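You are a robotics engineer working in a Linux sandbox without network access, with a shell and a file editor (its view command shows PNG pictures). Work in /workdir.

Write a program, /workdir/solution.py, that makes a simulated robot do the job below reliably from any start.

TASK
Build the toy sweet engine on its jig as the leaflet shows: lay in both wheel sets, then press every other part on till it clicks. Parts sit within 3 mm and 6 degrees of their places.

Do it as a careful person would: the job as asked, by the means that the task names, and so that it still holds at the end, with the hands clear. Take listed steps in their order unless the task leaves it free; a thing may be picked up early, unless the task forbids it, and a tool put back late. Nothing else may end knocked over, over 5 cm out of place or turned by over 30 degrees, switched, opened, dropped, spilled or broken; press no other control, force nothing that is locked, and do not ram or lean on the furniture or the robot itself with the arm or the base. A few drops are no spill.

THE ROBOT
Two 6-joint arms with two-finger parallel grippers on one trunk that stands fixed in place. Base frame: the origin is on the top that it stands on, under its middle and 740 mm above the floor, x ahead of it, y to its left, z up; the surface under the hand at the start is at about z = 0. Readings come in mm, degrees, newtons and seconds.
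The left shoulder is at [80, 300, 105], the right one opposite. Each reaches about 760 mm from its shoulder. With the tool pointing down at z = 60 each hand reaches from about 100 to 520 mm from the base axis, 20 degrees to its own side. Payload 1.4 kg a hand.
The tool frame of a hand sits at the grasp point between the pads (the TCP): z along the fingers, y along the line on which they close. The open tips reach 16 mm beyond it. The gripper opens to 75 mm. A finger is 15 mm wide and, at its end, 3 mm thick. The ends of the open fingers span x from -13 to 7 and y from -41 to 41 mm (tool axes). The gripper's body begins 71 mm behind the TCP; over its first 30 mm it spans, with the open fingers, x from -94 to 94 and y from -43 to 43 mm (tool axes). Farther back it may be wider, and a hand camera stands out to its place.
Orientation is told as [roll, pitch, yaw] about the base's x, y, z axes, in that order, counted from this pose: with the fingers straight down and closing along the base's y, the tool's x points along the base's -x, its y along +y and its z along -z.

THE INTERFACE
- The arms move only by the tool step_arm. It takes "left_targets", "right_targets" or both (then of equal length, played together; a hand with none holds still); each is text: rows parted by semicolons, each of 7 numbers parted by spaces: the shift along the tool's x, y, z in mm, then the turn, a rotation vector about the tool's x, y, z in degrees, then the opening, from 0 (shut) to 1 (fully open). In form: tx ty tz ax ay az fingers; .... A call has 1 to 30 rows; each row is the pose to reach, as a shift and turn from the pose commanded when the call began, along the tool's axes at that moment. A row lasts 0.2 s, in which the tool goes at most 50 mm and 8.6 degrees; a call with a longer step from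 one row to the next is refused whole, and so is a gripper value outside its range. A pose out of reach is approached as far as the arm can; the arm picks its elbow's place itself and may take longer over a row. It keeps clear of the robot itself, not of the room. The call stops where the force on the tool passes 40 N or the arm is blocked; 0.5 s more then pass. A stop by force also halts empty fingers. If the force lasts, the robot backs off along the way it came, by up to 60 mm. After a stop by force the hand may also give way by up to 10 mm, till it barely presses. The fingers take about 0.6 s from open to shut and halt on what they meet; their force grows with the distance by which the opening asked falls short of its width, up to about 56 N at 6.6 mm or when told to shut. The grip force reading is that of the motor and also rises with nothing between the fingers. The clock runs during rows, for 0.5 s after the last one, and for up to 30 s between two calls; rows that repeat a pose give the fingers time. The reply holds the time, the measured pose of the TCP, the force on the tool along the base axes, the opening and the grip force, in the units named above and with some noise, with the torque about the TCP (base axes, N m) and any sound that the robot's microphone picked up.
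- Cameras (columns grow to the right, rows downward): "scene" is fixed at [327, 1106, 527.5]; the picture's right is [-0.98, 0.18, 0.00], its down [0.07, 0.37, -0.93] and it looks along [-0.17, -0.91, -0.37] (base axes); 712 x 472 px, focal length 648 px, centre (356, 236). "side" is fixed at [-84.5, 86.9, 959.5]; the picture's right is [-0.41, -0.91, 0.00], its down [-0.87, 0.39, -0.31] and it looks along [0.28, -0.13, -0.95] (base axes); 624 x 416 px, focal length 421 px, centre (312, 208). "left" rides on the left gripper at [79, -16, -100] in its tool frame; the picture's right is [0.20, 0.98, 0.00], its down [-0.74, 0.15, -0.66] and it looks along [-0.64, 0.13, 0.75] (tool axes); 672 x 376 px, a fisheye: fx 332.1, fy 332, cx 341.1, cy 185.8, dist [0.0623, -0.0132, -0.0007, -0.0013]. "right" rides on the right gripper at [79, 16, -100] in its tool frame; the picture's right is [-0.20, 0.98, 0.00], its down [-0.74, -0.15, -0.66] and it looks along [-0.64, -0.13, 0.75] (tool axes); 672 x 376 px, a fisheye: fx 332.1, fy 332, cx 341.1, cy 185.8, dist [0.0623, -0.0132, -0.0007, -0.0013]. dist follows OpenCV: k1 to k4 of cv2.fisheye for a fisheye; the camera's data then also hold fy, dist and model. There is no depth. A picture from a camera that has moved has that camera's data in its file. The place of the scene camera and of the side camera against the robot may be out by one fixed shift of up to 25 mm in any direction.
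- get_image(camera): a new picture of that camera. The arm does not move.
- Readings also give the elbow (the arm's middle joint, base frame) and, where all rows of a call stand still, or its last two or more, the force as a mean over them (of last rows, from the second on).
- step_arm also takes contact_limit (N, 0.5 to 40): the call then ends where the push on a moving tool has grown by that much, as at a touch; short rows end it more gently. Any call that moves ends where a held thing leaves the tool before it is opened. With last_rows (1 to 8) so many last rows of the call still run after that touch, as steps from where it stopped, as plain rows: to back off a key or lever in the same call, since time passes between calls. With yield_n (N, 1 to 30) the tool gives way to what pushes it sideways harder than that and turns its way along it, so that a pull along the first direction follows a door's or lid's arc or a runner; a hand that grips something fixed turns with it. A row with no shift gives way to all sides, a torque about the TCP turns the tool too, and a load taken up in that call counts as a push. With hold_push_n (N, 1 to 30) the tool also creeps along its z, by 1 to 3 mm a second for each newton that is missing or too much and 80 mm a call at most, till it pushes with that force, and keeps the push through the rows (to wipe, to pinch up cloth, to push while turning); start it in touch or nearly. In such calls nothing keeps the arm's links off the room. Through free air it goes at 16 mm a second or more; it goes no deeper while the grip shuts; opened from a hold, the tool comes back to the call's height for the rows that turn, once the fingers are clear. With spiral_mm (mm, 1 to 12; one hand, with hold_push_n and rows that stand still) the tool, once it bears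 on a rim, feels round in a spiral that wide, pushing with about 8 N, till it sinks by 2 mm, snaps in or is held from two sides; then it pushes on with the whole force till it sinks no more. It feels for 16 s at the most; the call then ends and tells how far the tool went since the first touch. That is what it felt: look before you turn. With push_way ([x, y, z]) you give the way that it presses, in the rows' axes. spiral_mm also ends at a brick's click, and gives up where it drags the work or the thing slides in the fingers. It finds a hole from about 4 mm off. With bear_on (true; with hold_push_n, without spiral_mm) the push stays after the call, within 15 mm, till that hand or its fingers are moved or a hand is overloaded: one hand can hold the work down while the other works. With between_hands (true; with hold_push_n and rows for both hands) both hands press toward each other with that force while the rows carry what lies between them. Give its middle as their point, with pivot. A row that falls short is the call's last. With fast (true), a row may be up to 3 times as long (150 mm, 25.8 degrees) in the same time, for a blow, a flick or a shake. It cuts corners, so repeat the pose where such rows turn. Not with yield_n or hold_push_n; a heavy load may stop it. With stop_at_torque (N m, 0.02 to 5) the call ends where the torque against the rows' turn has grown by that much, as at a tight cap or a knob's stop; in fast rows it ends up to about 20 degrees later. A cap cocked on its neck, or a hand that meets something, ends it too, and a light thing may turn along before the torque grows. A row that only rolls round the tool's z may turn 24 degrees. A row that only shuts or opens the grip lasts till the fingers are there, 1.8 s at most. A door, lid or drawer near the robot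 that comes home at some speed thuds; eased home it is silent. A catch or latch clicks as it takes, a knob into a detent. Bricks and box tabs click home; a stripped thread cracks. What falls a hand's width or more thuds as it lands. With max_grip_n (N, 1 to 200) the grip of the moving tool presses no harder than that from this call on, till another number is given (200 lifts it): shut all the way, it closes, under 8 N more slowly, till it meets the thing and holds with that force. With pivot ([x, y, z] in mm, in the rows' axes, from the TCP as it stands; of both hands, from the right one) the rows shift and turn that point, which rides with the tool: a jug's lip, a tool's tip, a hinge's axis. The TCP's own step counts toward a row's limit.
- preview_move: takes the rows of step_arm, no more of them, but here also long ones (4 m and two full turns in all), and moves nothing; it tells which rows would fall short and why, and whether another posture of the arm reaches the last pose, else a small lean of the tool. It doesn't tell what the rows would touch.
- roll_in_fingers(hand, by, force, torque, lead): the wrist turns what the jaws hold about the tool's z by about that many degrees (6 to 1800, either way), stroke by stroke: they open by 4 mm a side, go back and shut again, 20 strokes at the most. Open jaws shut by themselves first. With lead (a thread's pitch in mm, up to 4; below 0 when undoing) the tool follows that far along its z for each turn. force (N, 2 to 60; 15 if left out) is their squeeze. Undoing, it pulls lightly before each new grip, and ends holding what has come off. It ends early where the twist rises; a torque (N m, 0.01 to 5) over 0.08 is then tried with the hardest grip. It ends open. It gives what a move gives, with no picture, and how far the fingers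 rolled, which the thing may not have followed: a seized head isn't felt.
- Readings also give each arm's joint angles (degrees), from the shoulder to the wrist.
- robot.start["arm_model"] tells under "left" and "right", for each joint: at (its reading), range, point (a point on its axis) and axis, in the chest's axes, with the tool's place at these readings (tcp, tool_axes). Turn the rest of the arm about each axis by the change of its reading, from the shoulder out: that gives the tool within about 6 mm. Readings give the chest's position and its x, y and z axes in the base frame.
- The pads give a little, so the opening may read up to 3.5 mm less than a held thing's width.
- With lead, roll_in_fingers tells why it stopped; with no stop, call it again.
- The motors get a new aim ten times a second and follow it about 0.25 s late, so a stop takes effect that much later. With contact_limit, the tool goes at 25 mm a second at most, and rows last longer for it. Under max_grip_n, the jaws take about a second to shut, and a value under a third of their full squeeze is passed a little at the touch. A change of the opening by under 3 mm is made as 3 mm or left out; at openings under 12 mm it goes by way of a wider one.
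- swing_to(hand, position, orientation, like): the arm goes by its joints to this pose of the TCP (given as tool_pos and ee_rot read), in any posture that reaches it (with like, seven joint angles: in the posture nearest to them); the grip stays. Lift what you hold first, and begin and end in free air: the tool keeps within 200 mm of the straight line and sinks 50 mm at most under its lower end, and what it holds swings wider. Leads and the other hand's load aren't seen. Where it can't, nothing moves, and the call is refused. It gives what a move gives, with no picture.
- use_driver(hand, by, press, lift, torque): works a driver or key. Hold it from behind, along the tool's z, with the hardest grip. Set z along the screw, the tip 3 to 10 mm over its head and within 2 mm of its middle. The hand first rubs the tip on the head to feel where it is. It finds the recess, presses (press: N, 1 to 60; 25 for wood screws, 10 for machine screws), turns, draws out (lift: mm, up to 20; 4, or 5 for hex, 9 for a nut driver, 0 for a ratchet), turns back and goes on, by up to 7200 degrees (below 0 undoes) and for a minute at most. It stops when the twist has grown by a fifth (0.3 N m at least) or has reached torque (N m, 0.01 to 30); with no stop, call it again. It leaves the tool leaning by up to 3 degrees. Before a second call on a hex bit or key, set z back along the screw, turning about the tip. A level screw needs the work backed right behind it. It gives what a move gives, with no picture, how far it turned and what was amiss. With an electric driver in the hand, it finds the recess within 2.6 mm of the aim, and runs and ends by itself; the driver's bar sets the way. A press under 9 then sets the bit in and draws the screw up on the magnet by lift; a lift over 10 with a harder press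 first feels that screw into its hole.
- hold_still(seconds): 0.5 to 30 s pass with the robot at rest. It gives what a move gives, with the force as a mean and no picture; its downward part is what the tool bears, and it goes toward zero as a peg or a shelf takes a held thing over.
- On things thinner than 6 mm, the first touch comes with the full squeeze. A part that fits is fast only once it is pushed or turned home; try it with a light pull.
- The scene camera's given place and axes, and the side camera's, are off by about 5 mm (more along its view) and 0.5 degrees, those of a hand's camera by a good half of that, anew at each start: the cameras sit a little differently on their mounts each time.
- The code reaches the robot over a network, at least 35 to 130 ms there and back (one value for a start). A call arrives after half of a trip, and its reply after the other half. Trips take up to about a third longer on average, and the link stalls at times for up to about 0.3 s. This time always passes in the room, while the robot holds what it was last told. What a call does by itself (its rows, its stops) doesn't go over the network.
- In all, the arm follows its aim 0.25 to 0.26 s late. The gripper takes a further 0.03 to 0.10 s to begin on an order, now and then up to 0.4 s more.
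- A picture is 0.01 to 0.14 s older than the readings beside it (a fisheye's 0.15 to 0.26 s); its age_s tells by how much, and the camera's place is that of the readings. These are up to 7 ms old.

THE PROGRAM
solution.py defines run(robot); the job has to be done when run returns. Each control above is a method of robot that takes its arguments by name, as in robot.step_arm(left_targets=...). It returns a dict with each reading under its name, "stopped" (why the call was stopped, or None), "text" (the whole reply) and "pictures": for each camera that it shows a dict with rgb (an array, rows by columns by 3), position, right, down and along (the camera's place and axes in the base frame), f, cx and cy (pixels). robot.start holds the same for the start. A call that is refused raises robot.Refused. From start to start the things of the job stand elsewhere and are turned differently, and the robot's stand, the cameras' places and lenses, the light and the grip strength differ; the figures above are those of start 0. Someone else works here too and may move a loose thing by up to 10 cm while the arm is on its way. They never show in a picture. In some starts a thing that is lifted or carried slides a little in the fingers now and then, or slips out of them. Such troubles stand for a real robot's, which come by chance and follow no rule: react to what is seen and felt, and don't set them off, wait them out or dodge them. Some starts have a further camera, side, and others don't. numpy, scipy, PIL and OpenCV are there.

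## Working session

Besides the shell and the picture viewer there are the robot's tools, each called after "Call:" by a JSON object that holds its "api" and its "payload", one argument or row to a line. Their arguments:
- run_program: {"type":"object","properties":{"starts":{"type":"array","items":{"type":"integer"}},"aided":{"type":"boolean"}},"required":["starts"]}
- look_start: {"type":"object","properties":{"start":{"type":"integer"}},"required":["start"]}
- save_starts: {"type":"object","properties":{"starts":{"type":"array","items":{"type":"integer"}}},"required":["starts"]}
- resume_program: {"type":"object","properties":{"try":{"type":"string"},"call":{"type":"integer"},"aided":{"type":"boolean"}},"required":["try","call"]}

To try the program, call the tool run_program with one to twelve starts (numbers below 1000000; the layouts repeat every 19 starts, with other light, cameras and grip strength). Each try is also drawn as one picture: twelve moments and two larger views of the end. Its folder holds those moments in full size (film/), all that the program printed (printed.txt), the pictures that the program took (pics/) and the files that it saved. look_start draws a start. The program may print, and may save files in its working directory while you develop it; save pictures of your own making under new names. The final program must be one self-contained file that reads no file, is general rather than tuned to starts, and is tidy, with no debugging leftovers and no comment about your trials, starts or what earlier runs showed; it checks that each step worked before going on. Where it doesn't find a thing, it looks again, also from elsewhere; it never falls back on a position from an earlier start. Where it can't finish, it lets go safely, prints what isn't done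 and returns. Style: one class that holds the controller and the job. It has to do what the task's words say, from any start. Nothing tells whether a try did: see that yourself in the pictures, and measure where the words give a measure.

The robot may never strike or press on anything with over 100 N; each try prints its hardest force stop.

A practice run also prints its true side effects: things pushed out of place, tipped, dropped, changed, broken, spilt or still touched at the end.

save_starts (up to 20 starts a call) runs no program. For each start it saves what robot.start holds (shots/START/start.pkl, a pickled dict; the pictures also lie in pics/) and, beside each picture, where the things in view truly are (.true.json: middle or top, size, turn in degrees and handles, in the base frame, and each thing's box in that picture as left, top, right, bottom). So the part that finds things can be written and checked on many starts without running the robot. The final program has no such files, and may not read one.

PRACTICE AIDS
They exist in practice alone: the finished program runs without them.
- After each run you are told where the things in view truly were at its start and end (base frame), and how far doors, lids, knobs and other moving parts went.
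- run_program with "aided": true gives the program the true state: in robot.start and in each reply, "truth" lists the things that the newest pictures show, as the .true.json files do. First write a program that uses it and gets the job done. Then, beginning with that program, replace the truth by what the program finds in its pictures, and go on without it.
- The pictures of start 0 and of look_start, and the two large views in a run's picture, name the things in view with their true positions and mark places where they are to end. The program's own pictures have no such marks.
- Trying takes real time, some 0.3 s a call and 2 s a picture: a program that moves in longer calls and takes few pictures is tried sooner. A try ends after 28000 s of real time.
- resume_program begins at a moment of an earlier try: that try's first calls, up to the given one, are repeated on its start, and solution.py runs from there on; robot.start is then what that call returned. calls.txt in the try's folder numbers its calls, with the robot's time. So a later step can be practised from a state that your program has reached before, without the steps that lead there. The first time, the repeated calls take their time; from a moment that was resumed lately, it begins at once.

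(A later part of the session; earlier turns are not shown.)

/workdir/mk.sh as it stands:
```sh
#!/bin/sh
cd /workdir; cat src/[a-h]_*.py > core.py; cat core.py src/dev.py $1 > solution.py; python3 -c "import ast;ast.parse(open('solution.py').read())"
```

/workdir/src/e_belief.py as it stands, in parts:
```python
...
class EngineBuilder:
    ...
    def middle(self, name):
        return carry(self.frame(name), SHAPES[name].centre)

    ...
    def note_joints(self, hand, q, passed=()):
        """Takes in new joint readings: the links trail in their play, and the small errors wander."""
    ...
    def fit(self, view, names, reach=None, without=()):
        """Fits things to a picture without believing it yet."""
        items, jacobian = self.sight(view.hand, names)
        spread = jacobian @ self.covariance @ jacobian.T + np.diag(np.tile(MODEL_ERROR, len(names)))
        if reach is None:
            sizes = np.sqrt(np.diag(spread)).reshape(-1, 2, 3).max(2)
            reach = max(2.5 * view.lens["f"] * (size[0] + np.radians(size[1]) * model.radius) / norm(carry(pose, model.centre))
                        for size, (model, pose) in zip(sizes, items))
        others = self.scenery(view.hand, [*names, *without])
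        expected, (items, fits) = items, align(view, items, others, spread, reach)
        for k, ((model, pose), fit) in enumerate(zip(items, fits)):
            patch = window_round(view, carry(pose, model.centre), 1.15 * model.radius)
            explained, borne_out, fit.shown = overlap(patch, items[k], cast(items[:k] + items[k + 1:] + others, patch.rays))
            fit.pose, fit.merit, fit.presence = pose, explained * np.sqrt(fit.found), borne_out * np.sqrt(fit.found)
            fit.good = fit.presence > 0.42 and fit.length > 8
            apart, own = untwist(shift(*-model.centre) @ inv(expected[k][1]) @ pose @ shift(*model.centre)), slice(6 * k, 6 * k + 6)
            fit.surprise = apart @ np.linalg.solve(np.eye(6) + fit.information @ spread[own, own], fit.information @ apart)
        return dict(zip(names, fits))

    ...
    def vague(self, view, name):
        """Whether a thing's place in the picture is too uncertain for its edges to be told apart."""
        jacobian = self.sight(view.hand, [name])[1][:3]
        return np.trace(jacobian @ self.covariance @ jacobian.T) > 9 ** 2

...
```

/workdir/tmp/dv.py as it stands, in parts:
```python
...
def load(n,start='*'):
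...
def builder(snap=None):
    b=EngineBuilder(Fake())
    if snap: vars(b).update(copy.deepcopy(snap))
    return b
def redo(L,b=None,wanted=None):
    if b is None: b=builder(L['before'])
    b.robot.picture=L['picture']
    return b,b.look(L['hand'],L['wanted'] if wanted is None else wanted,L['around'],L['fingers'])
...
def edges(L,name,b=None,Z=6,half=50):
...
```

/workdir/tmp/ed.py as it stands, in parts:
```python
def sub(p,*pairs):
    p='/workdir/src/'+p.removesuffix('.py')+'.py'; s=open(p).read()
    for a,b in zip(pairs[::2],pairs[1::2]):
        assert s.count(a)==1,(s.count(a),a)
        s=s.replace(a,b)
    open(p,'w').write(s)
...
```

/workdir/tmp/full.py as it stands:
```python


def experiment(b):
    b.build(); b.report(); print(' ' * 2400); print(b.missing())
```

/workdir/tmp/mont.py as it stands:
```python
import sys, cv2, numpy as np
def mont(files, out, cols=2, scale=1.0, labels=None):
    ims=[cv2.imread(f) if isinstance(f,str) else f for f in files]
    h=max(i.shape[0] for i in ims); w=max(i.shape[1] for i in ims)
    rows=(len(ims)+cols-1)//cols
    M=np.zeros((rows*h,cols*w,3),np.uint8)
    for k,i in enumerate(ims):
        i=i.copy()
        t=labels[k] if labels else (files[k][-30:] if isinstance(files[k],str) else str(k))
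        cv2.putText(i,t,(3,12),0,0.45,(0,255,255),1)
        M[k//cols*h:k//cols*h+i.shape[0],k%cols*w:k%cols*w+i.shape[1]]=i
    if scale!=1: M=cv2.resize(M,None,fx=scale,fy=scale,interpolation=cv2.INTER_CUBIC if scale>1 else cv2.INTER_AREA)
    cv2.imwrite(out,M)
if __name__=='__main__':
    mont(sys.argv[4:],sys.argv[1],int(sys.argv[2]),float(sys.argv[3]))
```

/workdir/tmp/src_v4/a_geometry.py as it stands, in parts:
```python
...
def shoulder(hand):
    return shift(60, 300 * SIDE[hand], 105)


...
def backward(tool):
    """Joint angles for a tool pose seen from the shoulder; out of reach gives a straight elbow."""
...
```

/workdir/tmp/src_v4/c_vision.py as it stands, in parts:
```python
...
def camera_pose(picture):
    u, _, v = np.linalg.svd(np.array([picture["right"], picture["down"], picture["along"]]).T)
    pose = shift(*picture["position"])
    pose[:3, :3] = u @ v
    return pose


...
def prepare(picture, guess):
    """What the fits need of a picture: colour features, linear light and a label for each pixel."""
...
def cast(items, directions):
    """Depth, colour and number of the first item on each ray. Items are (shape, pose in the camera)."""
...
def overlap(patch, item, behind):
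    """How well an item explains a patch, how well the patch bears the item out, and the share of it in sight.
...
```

```bash
cd /workdir && grep -n "" runs/021_start18/printed.txt | awk -F: '$1>0' | sed -n '/advance dome/,$p' | cut -c1-230 | head -120
```

```text
364:== checkpoint advance dome call 621 real 855s
365:  PLAN dome face 1 1.8s ('right', 'w', 15, 'tilt 50', 'pick tilt 40', 'to face', 0, array([ 271., -162.,    2.]), 'cost 10.9')
366:   #625 preview: right hand would fall short: row 6, 7, 8, 9, 10, 11, 12 (row 6: the arm would meet the robot's body; short by 17.0 mm and 2.0 degrees; another posture of the ar
367:   #626 preview: right hand would fall short: row 6, 7, 8, 9, 10, 11, 12 (row 6: the arm would meet the robot's body; short by 17.0 mm and 2.0 degrees; another posture of the ar
368:  PLAN dome face 1 1.6s ('right', 'w', 15, 'tilt 90', 'pick tilt 0', 'to face', 1, array([ 287., -237.,    8.]), 'cost 13.4')
369:  look 167 #631 r 0.2s dome:0.82 jig:0.61(0.4) chass:0.58(0.1) rear :0.21(0.0) | new []
370:  look 168 #633 r 0.1s dome:0.83 jig:0.60(0.4) | new []
371:  look 169 #635 r 0.1s dome:0.68 jig:0.61(0.3) | new []
372:   settle [-0.35  0.85 -1.5   0.15  0.23 -0.02] -> [ 0.03  0.32 -0.06  0.33 -0.11 -0.27] in 2
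373:  look 170 #639 r 0.1s dome:0.79 jig:0.62(0.3) | new []
374:  look 171 #641 r 0.1s dome:0.80 jig:0.61(0.4) chass:0.58(0.1) rear :0.13(0.0) | new []
375:   #641 in hand [-0.29 -0.1  -0.06 -0.24 -0.35  0.83] gap 13.9 29.2
376:  look 172 #644 r 0.1s dome:0.91 | new []
377:  look 173 #645 r 0.1s dome:0.88 | new []
378:   settle [ 2.86  1.03 -0.04  0.28 -1.19 -0.17] -> [-1.56  0.3  -0.11  0.19 -0.17 -0.16] in 1
379:  look 174 #652 r 0.1s dome:0.89 | new []
380:   #652 put True face 1 [ 280.82 -231.02    7.53]
381:      TRUE steam dome [283.0, -234.0, 8.0] -134.0 90
382:== checkpoint advance dome call 652 real 888s
383:  PLAN dome face 1 1.5s ('right', 'w', 15, 'tilt 50', 'pick tilt 40', 'to face', 0, array([ 271., -162.,    2.]), 'cost 9.4')
384:  look 175 #657 r 0.1s dome:0.81 | new []
385:  look 176 #659 r 0.0s dome:0.78 | new []
386:  look 177 #661 r 0.1s dome:0.70 | new []
387:   settle [ 0.17  0.83 -1.68 -0.05  0.05  0.23] -> [ 0.19 -0.29  0.08 -0.9  -0.56  0.19] in 3
388:  look 178 #666 r 0.1s dome:0.64 | new []
389:  look 179 #668 r 0.1s dome:0.74 | new []
390:   #668 in hand [-1.28  0.09  0.83 -0.3  -1.18 -0.72] gap 13.9 30.1
391:  look 180 #671 r 0.1s dome:0.74 | new []
392:  look 181 #672 r 0.1s dome:0.77 | new []
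393:  look 182 #678 r 0.1s dome:0.92 | new []
394:   #678 put True face 0 [ 268.57 -163.57    9.49]
395:      TRUE steam dome [271.0, -167.0, 10.0] -77.0 0
396:== checkpoint advance dome call 678 real 913s
397:  PLAN dome face 0 0.1s ('left', 'w', 15, 'tilt 20', 'pick tilt 20', 'to face', None, array([251.,  69.,  76.]), 'cost 2.1')
398:  look 183 #687 l 0.2s dome:0.54 jig:0.58(0.2) | new ['dome']
399:   MISHAP #687 dome: it lies otherwise than planned
400:      TRUE steam dome [271.0, -167.0, 10.0] -77.0 0
401:dome: it lies otherwise than planned
402:== checkpoint advance dome call 689 real 924s
403:  PLAN dome face 0 0.1s ('left', 'w', 15, 'tilt 20', 'pick tilt 20', 'to face', None, array([251.,  69.,  76.]), 'cost 2.2')
404:  look 184 #694 l 0.2s dome:0.70 | new ['dome']
405:   MISHAP #694 dome: it lies otherwise than planned
406:      TRUE steam dome [271.0, -167.0, 10.0] -77.0 0
407:dome: it lies otherwise than planned
408:== checkpoint advance dome call 696 real 929s
409:  PLAN dome face 1 1.5s ('right', 'w', 15, 'tilt 50', 'pick tilt 40', 'to face', 0, array([ 271., -162.,    2.]), 'cost 9.6')
410:  look 185 #705 r 0.1s dome:0.85 | new ['dome']
411:   MISHAP #705 dome: it lies otherwise than planned
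412:      TRUE steam dome [271.0, -167.0, 10.0] -77.0 0
413:dome: it lies otherwise than planned
414:== checkpoint advance dome call 707 real 941s
415:  PLAN dome face 0 0.1s ('left', 'w', 15, 'tilt 20', 'pick tilt 20', 'to face', None, array([251.,  69.,  76.]), 'cost 2.1')
416:  look 186 #717 l 0.1s dome:0.77 jig:0.93(0.1) | new []
417:  look 187 #719 l 0.0s dome:0.64 | new []
418:  look 188 #721 l 0.1s dome:0.75 | new []
419:   settle [-3.32  3.3  -8.18  0.83  0.12 -0.23] -> [-0.01 -0.37 -0.37  0.07 -0.41 -0.84] in 3
420:  look 189 #726 l 0.1s dome:0.81 | new []
421:  look 190 #728 l 0.1s dome:0.91 | new []
422:   #728 in hand [-0.73  0.08 -0.64 -0.01 -0.2   0.85] gap 13.9 28.5
423:== checkpoint seat dome call 728 real 958s
424:  look 191 #731 l 0.5s boile:0.78 cab:0.49(0.1) roof:0.81(0.2) dome:0.67 front:0.58(0.3) deck:0.72(0.1) jig:0.80(0.2) chass:0.00(0.0) bunke:0.00(0.0) chimn:0.79 rear :0.49(0.3) | new []
425:  look 192 #733 l 0.6s boile:0.75 cab:0.54(0.1) roof:0.87(0.4) dome:0.47 front:0.73(0.2) deck:0.58(0.1) jig:0.85(0.2) chass:0.00(0.0) bunke:0.00(0.0) chimn:0.82 rear :0.79(0.3) | new []
426:   settle [-3.2   3.88 -1.01 -0.11 -0.05  0.13] -> [ 0.   -0.11 -0.07 -0.98 -0.59  0.97] in 2
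427:  look 193 #736 l 0.5s boile:0.76 cab:0.40(0.1) roof:0.92(0.4) dome:0.57 front:0.67(0.3) deck:0.70(0.1) jig:0.88(0.2) chass:0.00(0.0) bunke:0.00(0.0) chimn:0.84 rear :0.76(0.3) | new []
428:   settle [-0.29 -0.03 -0.28 -1.04 -0.58  0.95] -> [-0.06 -0.15 -0.36 -0.96 -0.57  0.87] in 2
429:  look 194 #739 l 0.5s boile:0.75 cab:0.41(0.1) roof:0.92(0.4) dome:0.59 front:0.64(0.3) deck:0.65(0.1) jig:0.88(0.2) chass:0.00(0.0) bunke:0.00(0.0) chimn:0.84 rear :0.81(0.3) | new []
430:   settle [-0.22 -0.07 -0.32 -1.05 -0.61  0.91] -> [ 0.15 -0.08 -0.44 -0.93 -0.69  0.53] in 2
431:  look 195 #742 l 0.6s boile:0.74 cab:0.50(0.1) roof:0.85(0.4) dome:0.62 front:0.65(0.3) deck:0.70(0.1) jig:0.92(0.2) chass:0.00(0.0) bunke:0.00(0.0) chimn:0.82 rear :0.79(0.3) | new []
432:   settle [ 0.16 -0.29 -0.7  -1.06 -0.75  0.6 ] -> [-0.08 -0.29 -0.17 -1.01 -0.36  1.77] in 2
433:  look 196 #745 l 0.6s boile:0.73 cab:0.50(0.1) roof:0.92(0.3) dome:0.56 front:0.72(0.3) deck:0.58(0.1) jig:0.86(0.2) chass:0.00(0.0) bunke:0.00(0.0) chimn:0.83 rear :0.77(0.3) | new []
434:   settle [-0.19  0.17 -0.33 -1.04 -0.32  1.76] -> [ 0.17  0.19 -0.36 -0.99 -0.55  1.22] in 2
435:   #747 dome READY off [ 0.49 -0.07 11.33 -0.11  0.25 -1.24] F [-0.2, 0.0, -0.7] gap 13.9 aim-q [ 0.04  0.02 -0.43  0.06  0.05  0.2 ]
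436:   #750 dome pressed 8 off [-0.39 -0.82  5.55 -1.32 -0.44 -0.98] F [-4.6, 2.7, 9.5] gap 13.9 aim-q [ 0.12  2.96  1.02 -0.07  0.07  0.37]
437:  look 197 #753 l 0.5s boile:0.75 cab:0.53(0.1) roof:0.87(0.4) dome:0.56 front:0.69(0.3) deck:0.64(0.1) jig:0.86(0.2) chass:0.00(0.0) bunke:0.00(0.0) chimn:0.81 rear :0.70(0.3) | new []
438:  look 198 #755 l 0.5s boile:0.76 cab:0.43(0.1) roof:0.93(0.4) dome:0.43 front:0.62(0.3) deck:0.70(0.1) jig:0.87(0.2) chass:0.00(0.0) bunke:0.00(0.0) chimn:0.80 rear :0.70(0.3) | new []
439:   settle [ 0.01  1.31 -0.03 -0.86 -0.87  0.13] -> [-0.22  0.19 -0.02 -1.15 -0.54  1.5 ] in 2
440:  look 199 #758 l 0.6s boile:0.75 cab:0.52(0.1) roof:0.90(0.4) dome:0.45 front:0.73(0.3) deck:0.59(0.1) jig:0.85(0.2) chass:0.00(0.0) bunke:0.00(0.0) chimn:0.85 rear :0.79(0.3) | new []
441:   settle [-0.31  0.27 -0.02 -1.14 -0.54  1.49] -> [ 0.22 -0.01 -0.01 -1.09 -0.67  1.08] in 2
442:  look 200 #761 l 0.6s boile:0.74 cab:0.51(0.1) roof:0.89(0.4) dome:0.47 front:0.71(0.3) deck:0.64(0.1) jig:0.91(0.2) chass:0.00(0.0) bunke:0.00(0.0) chimn:0.84 rear :0.70(0.3) | new []
443:   settle [ 0.04  0.34 -0.02 -1.16 -0.73  1.  ] -> [ 0.2  -0.14 -0.01 -1.08 -0.58  1.44] in 2
444:  look 201 #764 l 0.8s boile:0.74 cab:0.55(0.1) roof:0.89(0.4) dome:0.41 front:0.76(0.3) deck:0.58(0.1) jig:0.85(0.2) chass:0.00(0.0) bunke:0.00(0.0) chimn:0.85 rear :0.80(0.3) | new []
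445:   MISHAP #764 dome: it has shifted in the fingers
446:      TRUE steam dome [252.0, 67.0, 96.0] -120.0 0
447:  look 202 #774 l 0.1s dome:0.86 jig:0.77(0.1) | new []
448:   #774 put False face 0 [ 271.26 -168.97    9.49]
449:      TRUE steam dome [274.0, -172.0, 10.0] -77.0 0
450:dome: it has shifted in the fingers
451:== checkpoint advance dome call 776 real 1023s
452:  PLAN dome face 0 0.1s ('left', 'w', 15, 'tilt 20', 'pick tilt 20', 'to face', None, array([251.,  69.,  76.]), 'cost 2.1')
453:  look 203 #781 l 0.1s dome:0.83 jig:0.76(0.1) | new []
454:  look 204 #783 l 0.0s dome:0.79 | new []
455:  look 205 #785 l 0.1s dome:0.81 | new []
456:   settle [-0.68  0.85 -0.71  0.07  0.08 -0.09] -> [-0.33  0.05 -0.73  0.01 -0.02 -0.63] in 2
457:  look 206 #789 l 0.1s dome:0.82 | new []
458:  look 207 #791 l 0.1s dome:0.92 | new []
459:   #791 in hand [ 0.83 -0.12  0.41  0.14 -0.05  0.58] gap 13.9 28.1
460:== checkpoint seat dome call 791 real 1033s
461:  look 208 #794 l 0.5s boile:0.76 cab:0.51(0.1) roof:0.89(0.3) dome:0.66 front:0.59(0.2) deck:0.63(0.1) jig:0.86(0.2) chass:0.00(0.0) bunke:0.00(0.0) chimn:0.85 rear :0.51(0.3) | new []
462:  look 209 #796 l 0.5s boile:0.75(0.5) cab:0.56(0.1) roof:0.90(0.4) dome:0.61 front:0.65(0.2) deck:0.57(0.1) jig:0.82(0.2) chass:0.00(0.0) bunke:0.00(0.0) chimn:0.79 rear :0.76(0.3) | new []
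463:   settle [-2.88  3.46 -2.01 -0.36 -0.11 -0.02] -> [ 0.05  0.27 -0.02 -1.15 -0.72  0.89] in 2
464:  look 210 #799 l 0.8s boile:0.76 cab:0.50(0.1) roof:0.90(0.4) dome:0.42 front:0.67(0.3) deck:0.70(0.1) jig:0.85(0.2) chass:0.00(0.0) bunke:0.00(0.0) chimn:0.85 rear :0.76(0.3) | new []
465:   MISHAP #799 dome: it has shifted in the fingers
466:      TRUE steam dome [252.0, 66.0, 96.0] -119.0 1
467:  look 211 #809 l 0.1s dome:0.85 jig:0.79(0.1) | new []
468:   #809 put False face 0 [ 268.02 -170.41    9.48]
469:      TRUE steam dome [270.0, -174.0, 10.0] -77.0 0
470:dome: it has shifted in the fingers
471:== checkpoint advance dome call 811 real 1057s
472:  PLAN dome face 0 0.1s ('left', 'w', 15, 'tilt 20', 'pick tilt 20', 'to face', None, array([251.,  69.,  76.]), 'cost 2.1')
473:  look 212 #816 l 0.2s dome:0.81 jig:0.93(0.1) | new []
474:  look 213 #818 l 0.1s dome:0.82 | new []
475:   settle [-3.04  1.88 -1.06  0.3   0.21 -0.02] -> [-1.96 -0.76 -0.49 -0.29  0.05 -0.12] in 1
476:  look 214 #821 l 0.1s dome:0.80 | new []
477:  look 215 #823 l 0.1s dome:0.80 | new []
478:  look 216 #825 l 0.1s dome:0.94 | new []
479:   #825 in hand [-0.77 -0.11 -0.66  0.09 -0.53  0.23] gap 13.9 27.8
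480:== checkpoint seat dome call 825 real 1067s
481:  look 217 #828 l 0.5s boile:0.76 cab:0.48(0.1) roof:0.92(0.3) dome:0.60 front:0.55(0.2) deck:0.63(0.1) jig:0.82(0.2) chass:0.00(0.0) bunke:0.00(0.0) chimn:0.83 rear :0.64(0.3) | new []
482:  look 218 #830 l 0.9s boile:0.76 cab:0.49(0.1) roof:0.91(0.4) dome:0.22 front:0.67(0.3) deck:0.75(0.1) jig:0.81(0.2) chass:0.00(0.0) bunke:0.00(0.0) chimn:0.83 rear :0.80(0.3) | new []
483:   MISHAP #830 dome: it has shifted in the fingers
```

```bash
cd /workdir && cat tmp/dv.py tmp/ed.py
```

```text
import sys; sys.path[:0]=['/workdir','/workdir/tmp']
import pickle,glob,copy,time
import core
from core import *
from mont import mont
np.set_printoptions(suppress=True,linewidth=220,precision=2)
class Pic(dict):
    def __missing__(s,k):
        if k=='rgb': return cv2.imread(s['file'])[:,:,::-1].copy()
        raise KeyError(k)
def folder(n,start='*'): return glob.glob('/workdir/runs/%03d_start%s'%(n,start))[0]
def load(n,start='*'):
    d=folder(n,start); G=pickle.load(open(d+'/log.pkl','rb'))
    files=sorted(glob.glob(d+'/pics/*.png'),key=lambda f:int(f.split('/')[-1].split('_')[0]))[-len(G['looks']):]
    for L,f in zip(G['looks'],files):
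        assert L['hand'] in f
        if 'rgb' not in L['picture']:
            L['picture']=Pic(L['picture'],file=f); k=len(L['before']['state']); R=np.zeros((k,k)); R[np.triu_indices(k)]=L['before']['covariance']
            L['before']['covariance']=L['after']['covariance']=R.T@R
    G['at']={L['n']:L for L in G['looks']}
    return G
class Fake:
    Refused=ValueError
    def __init__(s): s.start=pickle.load(open('/workdir/shots/0/start.pkl','rb')); s.picture=None
    def get_image(s,camera): return {'pictures':{camera:s.picture}}
def builder(snap=None):
    b=EngineBuilder(Fake())
    if snap: vars(b).update(copy.deepcopy(snap))
    return b
def redo(L,b=None,wanted=None):
    if b is None: b=builder(L['before'])
    b.robot.picture=L['picture']
    return b,b.look(L['hand'],L['wanted'] if wanted is None else wanted,L['around'],L['fingers'])
def overlay(L,b=None,Z=2,gamma=.7,crop=None):
    b=b or builder(L['after']); V=prepare(L['picture'],None)
    im=cv2.resize((255*(L['picture']['rgb'][:,:,::-1]/255.)**gamma).astype(np.uint8),None,fx=Z,fy=Z,interpolation=cv2.INTER_CUBIC)
    for t in b.things.values(): t.doubts=0
    it=b.scenery(L['hand'])
    for k in range(len(it)-1):
        e=outline(V,it[k],it[:k]+it[k+1:])
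        for (u,v),p in zip(project(V.lens,carry(it[k][1],e.points)),e.plain): cv2.circle(im,(int((u+.5)*Z*4-2),int((v+.5)*Z*4-2)),2,(0,255,0) if p else (255,0,255),-1,cv2.LINE_AA,2)
    if crop: im=im[int(crop[1]*Z):int(crop[3]*Z),int(crop[0]*Z):int(crop[2]*Z)]
    return np.ascontiguousarray(im)
def show(n,start,idx,cols=3,Z=1,**k):
    G=load(n,start); mont([overlay(G['at'][i],Z=Z,**k) for i in idx],'/workdir/tmp/a.png',cols,1,[str(i) for i in idx])
def heightmap(b,f='/workdir/tmp/b.png'):
    H=b.free_space()[2]; im=cv2.applyColorMap((np.sqrt(H.clip(0,280)/280)*255).astype(np.uint8),cv2.COLORMAP_JET); im[H<0]=255
    cv2.imwrite(f,cv2.resize(np.ascontiguousarray(im[::-1,::-1]),None,fx=1.6,fy=1.6,interpolation=cv2.INTER_NEAREST))
def edges(L,name,b=None,Z=6,half=50):
    b=b or builder(L['after']); V=prepare(L['picture'],None); V.hand=L['hand']
    for t in b.things.values(): t.doubts=0
    f=b.fit(V,[name])[name]; m=SHAPES[name]; e=outline(V,(m,f.pose),b.scenery(V.hand,[name]))
    px=project(V.lens,carry(f.pose,e.points)); off,sure=find_edges(V,e,px,2)
    c=project(V.lens,carry(f.pose,m.centre)); half=max(18,1.2*m.radius*332/norm(carry(f.pose,m.centre))); Z=240/half
    M=np.array([[Z,0,240-Z*c[0]],[0,Z,240-Z*c[1]]]); im=cv2.warpAffine((255*(L['picture']['rgb'][:,:,::-1]/255.)**.7).astype(np.uint8),M,(480,480),flags=cv2.INTER_CUBIC)
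    for p,a,o,s,pl in zip(px,e.across,off,sure,e.plain):
        A=M[:,:2]@p+M[:,2]; B=A+Z*o*a
        cv2.line(im,tuple(A.astype(int)),tuple(B.astype(int)),(0,int(255*s),int(255*(1-s))),1); cv2.circle(im,tuple(A.astype(int)),1,(255,255,0) if pl else (255,255,255),-1)
    cv2.putText(im,'%s ov %.2f found %.2f shown %.2f merit %.2f'%(name,f.presence,f.found,f.shown,f.merit),(3,470),0,.5,(255,255,255),1)
    return im
def cp(n,start='*',call=None):
    f=sorted(glob.glob(folder(n,start)+'/cp_%s.pkl'%(call or '*')),key=lambda f:int(f.split('_')[-1][:-4]))[0]
    d=pickle.load(open(f,'rb')); b=builder(); b.votes=np.unpackbits(d.pop('votes'))[:b.votes.size].reshape(b.votes.shape).astype(bool); b.table_seen=d.pop('extra').get('table_seen',b.votes[0,::len(VOXEL_LEVELS)].reshape(FLOOR.shape[:2])); vars(b).update(d); return b
def dry(b,verbose=True):
    tot=[]
    for n,k in PARTS.items():
        if n not in b.things: print('  MISSING',n); b.place(n,k.base,k.seat,SEATED); continue
        s=''
        for hop in range(7):
            t=time.time(); m=b.plan(n)
            if m is None: s+=' NONE'; break
            s+=' | %s w%d pick%.0f c%.1f'%(m.hand[0],m.hold.width,tilt_of(b.frame(n)@m.hold.pose)*np.sign(-(b.frame(n)@m.hold.pose)[2,0]),m.cost)
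            T=m.pose@m.hold.pose; s+=' %s%.0f'%('SEAT' if m.face is None else 'f%d(%d,%d)'%(m.face,*m.pose[:2,3]),tilt_of(T)*np.sign(-T[2,0]))
            if m.face is None: break
            P=m.pose; R=P@inv(setting_down(k,k.faces[m.face],m.hold).pose); b.place(n,None,R@k.faces[m.face],NUDGED,m.face)
        tot.append(hop+1); b.place(n,k.base,k.seat,SEATED)
        if verbose or 'NONE' in s or hop>2: print('  %-12s'%n,s)
    return tot
def plot(series,xl,yl,title='',W=520,H=380):
    im=np.full((H,W,3),255,np.uint8); f=lambda x,y:(int((x-xl[0])/(xl[1]-xl[0])*W),int(H-(y-yl[0])/(yl[1]-yl[0])*H))
    for x in np.arange(np.ceil(xl[0]/xl[2])*xl[2],xl[1],xl[2]): cv2.line(im,f(x,yl[0]),f(x,yl[1]),(220,)*3); cv2.putText(im,'%g'%round(x,3),(f(x,0)[0],H-3),0,.35,(0,0,0))
    for y in np.arange(np.ceil(yl[0]/yl[2])*yl[2],yl[1],yl[2]): cv2.line(im,f(xl[0],y),f(xl[1],y),(220,)*3); cv2.putText(im,'%g'%round(y,3),(2,f(0,y)[1]),0,.35,(0,0,0))
    for (X,Y),c in zip(series,[(200,0,0),(0,0,220),(0,150,0),(0,150,200),(150,0,150),(0,0,0)]):
        for x,y in zip(X,Y): cv2.circle(im,f(x,y),2,c,-1)
    cv2.putText(im,title,(40,14),0,.5,(0,0,0)); cv2.rectangle(im,(0,0),(W-1,H-1),(0,0,0)); return im
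def labelim(V):
    t=np.vstack([TINTS*1.4,[[255,0,255]]*4]).clip(0,255).astype(np.uint8); t[BLACK]=0; t[GREY]=(120,140,160)
    return np.ascontiguousarray(t[V.labels][:,:,::-1])
def sub(p,*pairs):
    p='/workdir/src/'+p.removesuffix('.py')+'.py'; s=open(p).read()
    for a,b in zip(pairs[::2],pairs[1::2]):
        assert s.count(a)==1,(s.count(a),a)
        s=s.replace(a,b)
    open(p,'w').write(s)
def cut(p,start,end,new):
    p='/workdir/src/'+p.removesuffix('.py')+'.py'; s=open(p).read(); assert s.count(start)==1,(s.count(start),start)
    i=s.index(start); j=s.index(end,i+len(start)) if end else len(s)
    open(p,'w').write(s[:i]+new+s[j:])
```

```bash
cd /workdir && ./mk.sh tmp/full.py && cat > tmp/x.py <<'E'
from dv import *
G=load(21,18)
ims=[edges(G['at'][n],'dome') for n in (687,694,705,717,764,830)]
mont(ims,'/workdir/tmp/a.png',3,1,['687','694','705','717','764','830'])
for n in (678,687,694,705,717):
    L=G['at'][n]; b=builder(L['after']); print(n,b.things['dome'].face,b.things['dome'].merit,b.middle('dome'))
    b=builder(L['before']); V=prepare(L['picture'],None); V.hand=L['hand']; b.note_joints(V.hand, backward(inv(shoulder(V.hand)) @ camera_pose(L['picture']) @ inv(b.arms[V.hand].mount)))
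    f=b.fit(V,['dome'])['dome']; print('   tracked',b.vague(V,'dome'),f.merit,f.presence,f.surprise)
E
python3 tmp/x.py
```

```text
678 0 0.7124072228254223 [ 268.57 -163.57    9.49]
   tracked False 0.9248144456531674 0.9248144456531674 1.336603580364143
687 0 0.5353589175661264 [ 278.19 -171.67    9.5 ]
   tracked False 0.05040801085542471 0.05040801085542471 0.09083428512593456
694 1 0.6980186392824188 [ 275.04 -169.33    7.54]
   tracked False 0.15682526676836533 0.15682526676836533 0.14250677471322531
705 0 0.8514517240302063 [ 273.26 -167.58    9.5 ]
   tracked False 0.2803129410561678 0.2803129410561678 2.120135984104722
717 0 0.7684958118122043 [ 271.09 -167.81    9.56]
   tracked False 0.7042129220513831 0.7042129220513831 1.5883742646980168
```

View /workdir/tmp/a.png

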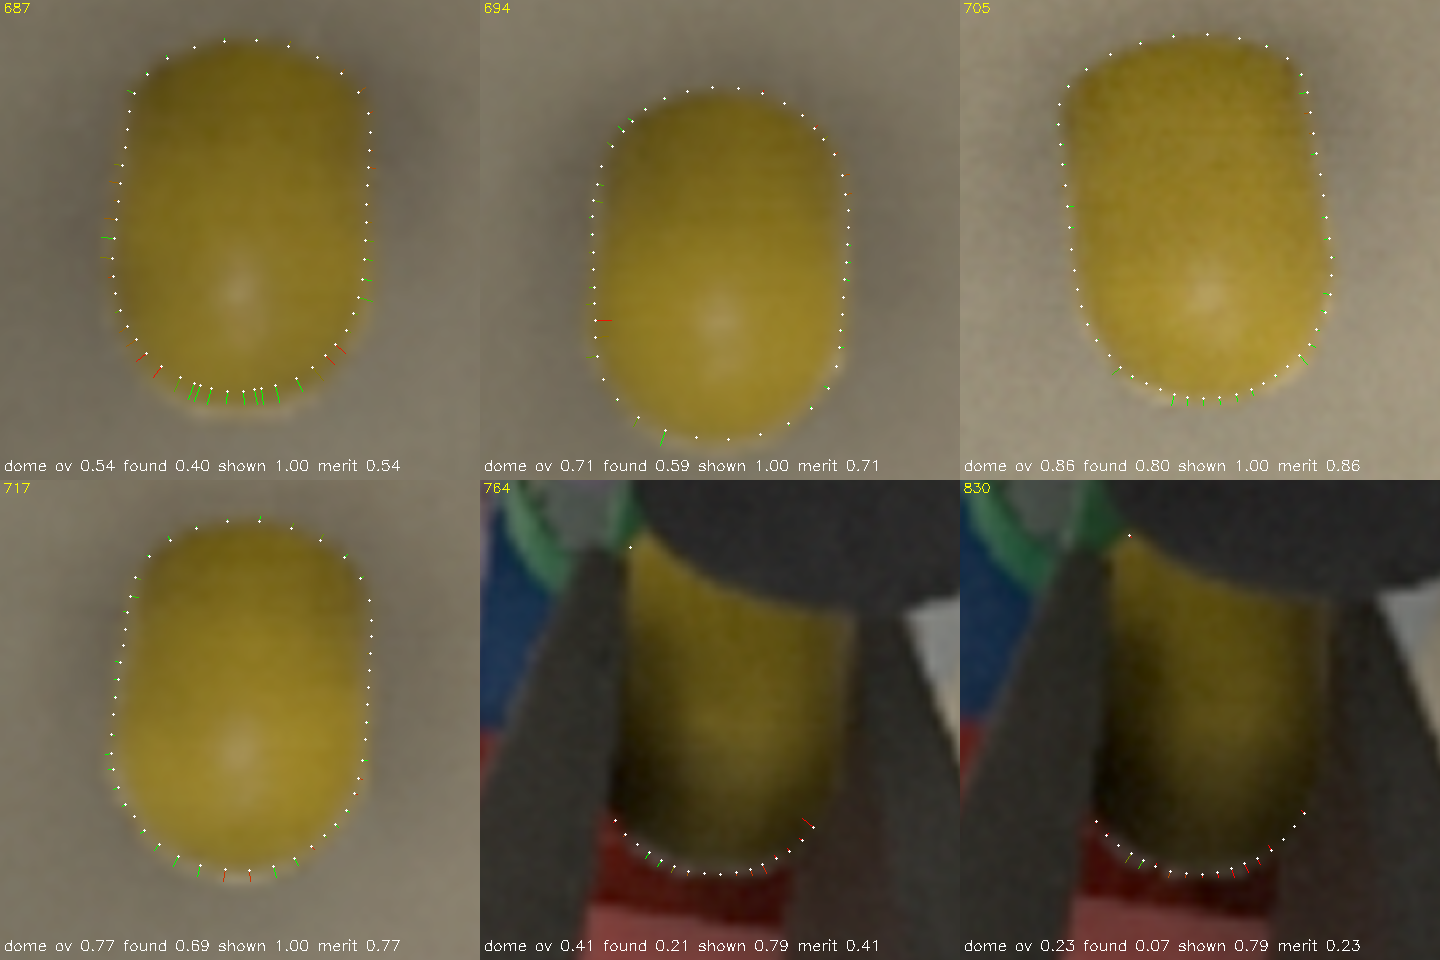

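```bash
cd /workdir && cat src/c_vision.py
```

```text
# ---------------------------------------------------------------- pictures

def project(lens, points):
    off_axis = np.hypot(points[..., 0], points[..., 1]) + 1e-9
    angle = np.arctan2(off_axis, points[..., 2])
    scale = angle * np.polyval([*lens["dist"][::-1], 1], np.minimum(angle, 1.3) ** 2) / off_axis
    return points[..., :2] * scale[..., None] * (lens["f"], lens["fy"]) + (lens["cx"], lens["cy"])


def rays(lens, pixels):
    flat = (pixels - (lens["cx"], lens["cy"])) / (lens["f"], lens["fy"])
    angle = radius = norm(flat, axis=-1, keepdims=True) + 1e-9
    for _ in range(5):
        angle = radius / np.polyval([*lens["dist"][::-1], 1], angle ** 2)
    return np.concatenate([flat * np.sin(angle) / radius, np.cos(angle)], -1)


def camera_pose(picture):
    u, _, v = np.linalg.svd(np.array([picture["right"], picture["down"], picture["along"]]).T)
    pose = shift(*picture["position"])
    pose[:3, :3] = u @ v
    return pose


def features(rgb, table):
    """Brightness and two chroma values, all relative to the table; shade changes only the first."""
    red, green, blue = np.moveaxis(np.log((rgb + 12) / (table + 12)), -1, 0)
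    return np.stack([(red + green + blue) / 3, 2 * (red - green), 2 * blue - red - green], -1)


PALETTE = features(TINTS, TINTS[TABLE])


def likeness():
    """How well each colour of a model (row) agrees with each label of a pixel (column)."""
    table = np.eye(len(TINTS))
    for colour, labels, credit in ((GREY, [TABLE, BLACK], 0.3), (BLACK, [GREY], 0.6), (WHITE, [GREY, TABLE, BLUE], 1),
                                   (SWEETS, range(GREY, WHITE), 1), (SWEETS, [TABLE], 0.5), (RED_HOLE, [RED, BLACK], 1),
                                   (ORANGE_HOLE, [ORANGE, YELLOW, RED, BLACK], 1), (GREEN_HOLE, [GREEN, BLACK], 1),
                                   (BLUE_HOLE, [BLUE, BLACK], 1), (GREEN, [BLACK], 0.4), (BLUE, [BLACK], 0.4)):
        table[colour, list(labels)] = credit
    return table


LIKENESS = likeness()


def table_colour(rgb, guess):
    """The table is the warmest of the pale surfaces; an earlier estimate gives its chroma at once."""
    pixels = cv2.blur(rgb, (5, 5))[::4, ::4].reshape(-1, 3)
    pixels = pixels[(pixels.min(1) > 50) & (pixels.max(1) < np.minimum(1.75 * pixels.min(1), 250))]
    if guess is None:
        warmth = pixels[:, 0] / pixels[:, 2]
        guess = np.median(pixels[warmth > np.percentile(warmth, 75)], 0)
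    for _ in range(3):
        alike = pixels[norm(features(pixels, guess)[:, 1:], axis=1) < 0.1]
        if len(alike) > 300:
            guess = np.median(alike, 0)
    return guess


def prepare(picture, guess):
    """What the fits need of a picture: colour features, linear light and a label for each pixel."""
    rgb = picture["rgb"].astype(np.float32)
    table = table_colour(rgb, guess)
    smooth = cv2.GaussianBlur(rgb, (0, 0), 0.7)
    hue, saturation, value = cv2.split(cv2.cvtColor((smooth + 4) * TINTS[TABLE] / table, cv2.COLOR_RGB2HSV))
    vivid = np.array([RED, ORANGE, YELLOW, GREEN, BLUE, RED])[np.digitize(hue, (14, 38, 75, 180, 290))]
    labels = np.where(value < 68, BLACK, GREY)
    soft = features(cv2.GaussianBlur(rgb, (0, 0), 1.5), table)
    bare = (np.abs(soft[..., 1]) < 0.08) & (np.abs(soft[..., 2]) < 0.09) & (soft[..., 0] > -0.55)
    labels[bare] = TABLE
    needed = np.where(vivid >= GREEN, 0.6, 1)
    labels = np.where((saturation > 0.4 * needed) & (saturation * value > 17 * needed), vivid, labels).astype(np.uint8)
    return Record(lens=picture, table=table, features=features(smooth, table), light=(rgb / 140) ** 2.2 * 64,
                  labels=labels, size=np.array(labels.shape[::-1]))


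def cast(items, directions):
    """Depth, colour and number of the first item on each ray. Items are (shape, pose in the camera)."""
    depth, colour = np.full(len(directions), np.inf), np.full(len(directions), TABLE)
    owner = np.full(len(directions), -1)
    for number, (model, pose) in enumerate(items):
        eye, local = -pose[:3, 3] @ pose[:3, :3], directions @ pose[:3, :3]
        middles = model.middles - eye
        near = (middles ** 2).sum(1) - (local @ middles.T) ** 2 < model.radii ** 2
        for k in np.flatnonzero(near.any(0)):
            rows, planes = np.flatnonzero(near[:, k]), model.planes[k]
            slope = local[rows] @ planes[:, :3].T + 1e-12
            reach = -(planes[:, :3] @ eye + planes[:, 3]) / slope
            enter, leave = np.where(slope < 0, reach, -np.inf).max(1), np.where(slope > 0, reach, np.inf).min(1)
            hit = (enter > 0) & (enter < leave) & (enter < depth[rows])
            depth[rows[hit]], colour[rows[hit]], owner[rows[hit]] = enter[hit], model.colours[k], number
    return depth, colour, owner


def outline(view, item, others):
    """The visible edge samples of an item, with the colours expected on both sides."""
    model, pose = item
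    sight = -pose[:3, 3] @ pose[:3, :3] - model.points
    a, b = [(normals * sight).sum(1) for normals in model.normals]
    rows = np.flatnonzero((a * b < 0) | (model.sharp & (a > 0) & (b > 0)))
    points = carry(pose, model.points[rows])
    pixels = project(view.lens, points)
    inside = (pixels > 3).all(1) & (pixels < view.size - 4).all(1) & (points[:, 2] > 10)
    rows, points, pixels = rows[inside], points[inside], pixels[inside]
    along = 10 * (project(view.lens, points + 0.1 * model.spans[rows] @ pose[:3, :3].T) - pixels)
    length, distance = norm(along, axis=1) + 1e-9, norm(points, axis=1)
    across = along[:, ::-1] * (1, -1) / length[:, None]
    directions = rays(view.lens, np.vstack([pixels, pixels - 1.2 * across, pixels + 1.2 * across]))
    depth, colour, owner = [x.reshape(3, -1) for x in cast([item, *others], directions)]
    seen = (depth[0] > distance - 0.35) & (owner[1:] == 0).any(0) & ~((owner[1:] > 0) & (depth[1:] < distance - 4)).any(0)
    weight, cell = np.minimum(length[seen] / 3, 1.5), np.unique(pixels[seen] // 4 @ (1000, 1), return_inverse=True)[1]
    return Record(points=model.points[rows[seen]], across=across[seen], sides=colour[1:, seen],
                  weight=weight / np.maximum(np.bincount(cell, weight)[cell] / 2.5, 1), plain=(colour[1] == colour[2])[seen])


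def profiles(image, pixels, across, steps):
    along = across[:, ::-1] * (-1, 1)
    spots = [(pixels + k * along)[:, None] + steps[:, None] * across[:, None] for k in (-1, 0, 1)]
    return sum(cv2.remap(image, s.astype(np.float32), None, cv2.INTER_CUBIC, borderMode=cv2.BORDER_REPLICATE) for s in spots) / 3


def find_edges(view, edge, pixels, reach):
    """For each sample: how far off the picture's edge is, in pixels, and how sure that is (0 to 1)."""
    steps = np.arange(-reach - 2.5, reach + 2.6, 0.5)
    colours, light = profiles(view.features, pixels, edge.across, steps), profiles(view.light, pixels, edge.across, steps)
    change, slope, steps = colours[:, 6:] - colours[:, :-6], norm(light[:, 4:-2] - light[:, 2:-4], axis=2), steps[3:-3]
    before, after = PALETTE[edge.sides]
    contrast = (after - before) / np.maximum(norm(after - before, axis=1), 0.1)[:, None] ** 2
    merit = np.einsum("nsk,nk->ns", change, contrast)
    merit = np.where(edge.plain[:, None], np.clip(np.abs(change[..., 0]) / 0.25, 0, 1.5), merit.clip(0, 1) + 0.1 * merit.clip(0, 2))
    merit /= 1 + np.minimum(((colours[:, :-6, 1:] - before[:, None, 1:]) ** 2).sum(2),
                            ((colours[:, 6:, 1:] - after[:, None, 1:]) ** 2).sum(2)) / 0.36
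    rows = np.arange(len(pixels))
    best = (merit * np.exp(-0.5 * (steps / (1.2 * reach)) ** 2))[:, 2:-2].argmax(1) + 2
    nearby = np.clip(best[:, None] + np.arange(-3, 4), 1, len(steps) - 2)
    top = nearby[rows, slope[rows[:, None], nearby].argmax(1)]
    left, middle, right = (slope[rows, top + k] for k in (-1, 0, 1))
    peak = (middle >= left) & (middle >= right)
    offset = steps[top] + peak * 0.25 * (left - right) / np.minimum(left - 2 * middle + right, -1e-3)
    strength = middle / 12 / (light[rows, top + 3].mean(1).clip(1) / 64) ** 0.55
    return offset, np.clip((merit[rows, best] - 0.15) / 0.22, 0, 1) * np.where(peak, 1, 0.2) * strength.clip(0, 1) ** 2


def align(view, items, others, spread, reach):
    """Moves the items onto the picture's edges, as far as their joint covariance lets them.

    Steps are twists about each item's centre. Gives the new items and, for each, the
    information matrix and gradient of its edges and the share of them that were found in place."""
    starts = [pose @ shift(*model.centre) for model, pose in items]
    step, stiffness = np.zeros((len(items), 6)), inv(spread)
    reaches = [r for r in (24, 16, 10, 6) if r < 1.5 * reach] + [4, 3, 2]
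    for number, reach in enumerate(reaches):
        if number == 0 or reach in (10, 4, 2):
            edges = [outline(view, item, items[:k] + items[k + 1:] + others) for k, item in enumerate(items)]
        terms = []
        for (model, pose), edge in zip(items, edges):
            if len(edge.points) == 0:
                terms.append((np.zeros((0, 6)), np.zeros(0), np.zeros(0)))
                continue
            pixels = project(view.lens, carry(pose, edge.points + 0.01 * np.eye(4, 3, -1)[:, None]))
            gradient = ((pixels[1:] - pixels[0]) * edge.across).sum(2).T / 0.01
            offset, sure = find_edges(view, edge, pixels[0], reach)
            jacobian = np.c_[gradient, np.radians(np.cross(edge.points - model.centre, gradient))]
            terms.append((jacobian, offset, sure * edge.weight * np.where(edge.plain, 0.5 * (reach < 5), 1)))
        change = np.zeros_like(step)
        for scale in (0.6, 0.6, 0.4, 0.25, 0.25):
            weights = [w / (1 + ((r - j @ c) / (scale * reach)) ** 2) / (0.75 * reach ** 2) for (j, r, w), c in zip(terms, change)]
            information = [j.T @ (j * w[:, None]) for (j, _, _), w in zip(terms, weights)]
            pull = np.array([j.T @ (w * r) for (j, r, _), w in zip(terms, weights)])
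            change = np.linalg.solve(block_diag(*information) + stiffness, pull.ravel() - stiffness @ step.ravel()).reshape(-1, 6)
        step += change
        items = [(model, start @ twist(s) @ shift(*-model.centre)) for (model, _), start, s in zip(items, starts, step)]
    fits = []
    for edge, (j, r, w), h, g, c in zip(edges, terms, information, pull, change):
        length = (edge.weight * np.where(edge.plain, 0.15, 1)).sum()
        found = (w * np.where(edge.plain, 0.3, 1) * np.exp(-0.5 * (r - j @ c) ** 2)).sum()
        fits.append(Record(information=h, gradient=g - h @ c, length=length, found=found / (length + 1e-6)))
    return items, fits


def window_round(view, middle, radius, count=700):
    """Rays and labels of pixels that cover a ball given in the camera frame, and the share inside the picture."""
    grid = lattice(*[np.linspace(-1, 1, round((count * 4 / np.pi) ** 0.5))] * 2)
    side = np.cross(middle, (0, 1, 0.01))
    axes = np.array([side / norm(side), np.cross(middle, side) / norm(np.cross(middle, side))])
    points = middle + radius * grid[norm(grid, axis=1) <= 1] @ axes
    pixels = np.rint(project(view.lens, points)).astype(int)
    inside = (pixels >= 0).all(1) & (pixels < view.size).all(1) & (points[:, 2] > 10)
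    labels = view.labels[pixels[:, 1].clip(0, view.size[1] - 1), pixels[:, 0].clip(0, view.size[0] - 1)]
    return Record(rays=points / norm(points, axis=1, keepdims=True), labels=labels, inside=inside)


def overlap(patch, item, behind):
    """How well an item explains a patch, how well the patch bears the item out, and the share of it in sight.
    behind is what cast gives there for all else that is known. Black may be shade, unless the item is all black."""
    depth, colour, owner = cast([item], patch.rays)
    shown, colours = (depth < behind[0]) & patch.inside, item[0].colours
    stray = patch.labels[(behind[1] < BLACK) & ~shown & patch.inside]
    weights = np.select([stray > BLACK, stray == BLACK], [1, 1 if colours.max() == BLACK else 0.2])
    agreeing, area = LIKENESS[colour, patch.labels][shown].sum(), shown.sum() + 1e-6
    return (agreeing / (area + weights.sum()), agreeing / (area + np.isin(stray, colours[colours > BLACK]).sum()),
            area / max((owner == 0).sum(), 1))


def silhouettes(view, items, margin):
    """A mask of the pixels on or near the items."""
    mask = np.zeros(view.labels.shape, np.uint8)
    for model, pose in items:
        points = carry(pose, model.points)
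        if points[:, 2].max() > 10:
            for corners in model.solids:
                middles = (corners[:, None] + corners[None, ::max(1, len(corners) // 8)]).reshape(-1, 3) / 2
                points = carry(pose, np.vstack([corners, middles]))
                if (points[:, 2] > 1).sum() > 2:
                    cv2.fillConvexPoly(mask, cv2.convexHull(np.rint(project(view.lens, points[points[:, 2] > 1])).astype(np.int32)), 1)
    return cv2.dilate(mask, np.ones((2 * margin + 1,) * 2, np.uint8)) > 0


def on_level(camera, direction, height):
    """Where a ray of the camera meets a level plane."""
    direction = camera[:3, :3] @ direction
    return camera[:3, 3] + direction * (height - camera[2, 3]) / min(direction[2], -0.01)


def colour_seeds(view, camera, kind, hidden):
    """Directions of the blobs on the table that have a part's colour and roughly its size."""
    mask = cv2.morphologyEx(((view.labels == kind.colour) & ~hidden).astype(np.uint8), cv2.MORPH_OPEN, np.ones((3, 3)))
    _, _, stats, centroids = cv2.connectedComponentsWithStats(mask)
    coloured = rays(view.lens, np.argwhere(mask[::2, ::2])[:, ::-1] * 2.0)
    height, seeds = carry(kind.faces[0], kind.key)[2], []
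    for area, direction in zip(stats[1:, cv2.CC_STAT_AREA], rays(view.lens, centroids[1:])):
        place = on_level(camera, direction, height)
        distance = norm(place - camera[:3, 3])
        angle = kind.key_radius / distance
        filling = area / (np.pi * (angle * view.lens["f"]) ** 2)
        if distance > 600 or not (-30 < place[0] < 580 and abs(place[1]) < 620 and 0.03 < filling < 1.5):
            continue
        for width in (2, 1.5, 1.25, 1.25):
            middle = coloured[coloured @ direction > np.cos(width * angle)].sum(0) + 1e-6 * direction
            direction = middle / norm(middle)
        if all(direction @ other < np.cos(0.3 * angle) for other in seeds):
            seeds.append(direction)
    return seeds


def rough_poses(view, camera, kind, direction, others):
    """The best few resting poses (merit, face, pose) of a part for a blob, judged by colours alone.
    A blob with no table round it, such as a drawing on the leaflet, has none."""
    eye, height = inv(camera), carry(kind.faces[0], kind.key)[2]
    radius = 1.2 * norm(kind.shape.corners - kind.key, axis=1).max()
    middle = carry(eye, on_level(camera, direction, height))
    patch = window_round(view, middle, radius + 12, 400)
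    ring, expected = patch.inside & (norm(np.cross(patch.rays, middle), axis=1) > radius), cast(others, patch.rays)[1]
    if (ring & (expected == TABLE) & (patch.labels != TABLE)).sum() > 0.6 * ring.sum():
        return []
    patch = window_round(view, middle, radius, 900)
    behind, found = cast(others, patch.rays), []
    for number, face in enumerate(kind.faces):
        key, poses, merits = carry(face, kind.key), [], []
        for yaw in range(0, 360 // (kind.order if abs(face[2, 2]) > 0.99 else 1), 12 if radius > 60 else 20):
            pose = shift(*on_level(camera, direction, key[2])) @ turn("z", yaw) @ shift(*-key) @ face
            depth, colour, _ = cast([(kind.shape, eye @ pose)], patch.rays)
            mine = (colour == kind.colour) & (depth < behind[0]) & patch.inside
            if mine.sum() > 15:
                pose = shift(*on_level(camera, direction, key[2]) - on_level(camera, patch.rays[mine].mean(0), key[2])) @ pose
            poses.append(pose)
            merits.append(overlap(patch, (kind.shape, eye @ pose), behind)[0])
        peaks = (merits >= np.roll(merits, 1)) & (merits >= np.roll(merits, -1))
        found += [(merits[k], number, poses[k]) for k in np.flatnonzero(peaks)]
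    return sorted(found, key=lambda entry: -entry[0])[:6]
```

```bash
cd /workdir && cat > tmp/p.py <<'E'
from ed import *
sub('e_belief','''            explained, borne_out, fit.shown = overlap(patch, items[k], cast(items[:k] + items[k + 1:] + others, patch.rays))
            fit.pose, fit.merit, fit.presence = pose, explained * np.sqrt(fit.found), borne_out * np.sqrt(fit.found)
''','''            explained, fit.borne_out, fit.shown = overlap(patch, items[k], cast(items[:k] + items[k + 1:] + others, patch.rays))
            fit.pose, fit.merit, fit.presence = pose, explained * np.sqrt(fit.found), fit.borne_out * np.sqrt(fit.found)
''')
E
cd tmp && python3 p.py && cd .. && ./mk.sh tmp/full.py && cat > tmp/x.py <<'E'
from dv import *
def one(a):
    out=[]
    G=load(*a)
    for L in G['looks']:
        held=[n for n,t in L['before']['things'].items() if t.parent==L['hand']]
        if not held: continue
        n=held[0]
        t=L['after']['things'].get(n)
        if t is None or t.doubts or t.merit<0.55:
            b,V=redo(L); f=V.fits.get(n)
            if f is None: out.append((a,L['n'],n,'not tracked')); continue
            if f.presence<0.5: out.append((a,L['n'],n,'pres %.2f borne %.2f found %.2f len %.0f shown %.2f'%(f.presence,f.borne_out,f.found,f.length,f.shown)))
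    return out
from multiprocessing import Pool
A=[(int(d.split('/')[-1][:3]),int(d.split('start')[-1])) for d in sorted(glob.glob('/workdir/runs/02[01]_*'))]
for o in Pool(2).map(one,A):
    for x in o: print(*x)
E
OMP_NUM_THREADS=1 python3 tmp/x.py
```

```text
(20, 12) 414 bunker pres 0.47 borne 0.78 found 0.35 len 227 shown 1.00
(20, 12) 417 bunker pres 0.47 borne 0.77 found 0.37 len 228 shown 0.99
(20, 12) 418 bunker pres 0.49 borne 0.79 found 0.40 len 228 shown 1.00
(20, 6) 357 cab pres 0.50 borne 0.90 found 0.31 len 119 shown 0.92
(20, 8) 422 bunker pres 0.49 borne 0.75 found 0.43 len 221 shown 1.00
(21, 11) 270 boiler pres 0.41 borne 0.84 found 0.23 len 309 shown 1.00
(21, 12) 484 bunker pres 0.47 borne 0.75 found 0.39 len 226 shown 0.99
(21, 12) 485 bunker pres 0.47 borne 0.75 found 0.40 len 225 shown 0.99
(21, 16) 448 bunker pres 0.49 borne 0.64 found 0.58 len 224 shown 0.98
(21, 17) 716 dome pres 0.39 borne 0.88 found 0.20 len 16 shown 0.90
(21, 18) 755 dome pres 0.43 borne 0.91 found 0.23 len 14 shown 0.82
(21, 18) 758 dome pres 0.45 borne 0.90 found 0.25 len 13 shown 0.78
(21, 18) 761 dome pres 0.47 borne 0.89 found 0.28 len 14 shown 0.79
(21, 18) 764 dome pres 0.41 borne 0.88 found 0.21 len 13 shown 0.79
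(21, 18) 799 dome pres 0.42 borne 0.93 found 0.20 len 16 shown 0.81
(21, 18) 830 dome pres 0.22 borne 0.87 found 0.06 len 14 shown 0.79
(21, 18) 864 dome pres 0.46 borne 0.93 found 0.25 len 18 shown 0.82
(21, 18) 870 dome pres 0.43 borne 0.93 found 0.21 len 17 shown 0.83
(21, 5) 251 boiler pres 0.08 borne 0.40 found 0.04 len 344 shown 0.99
```

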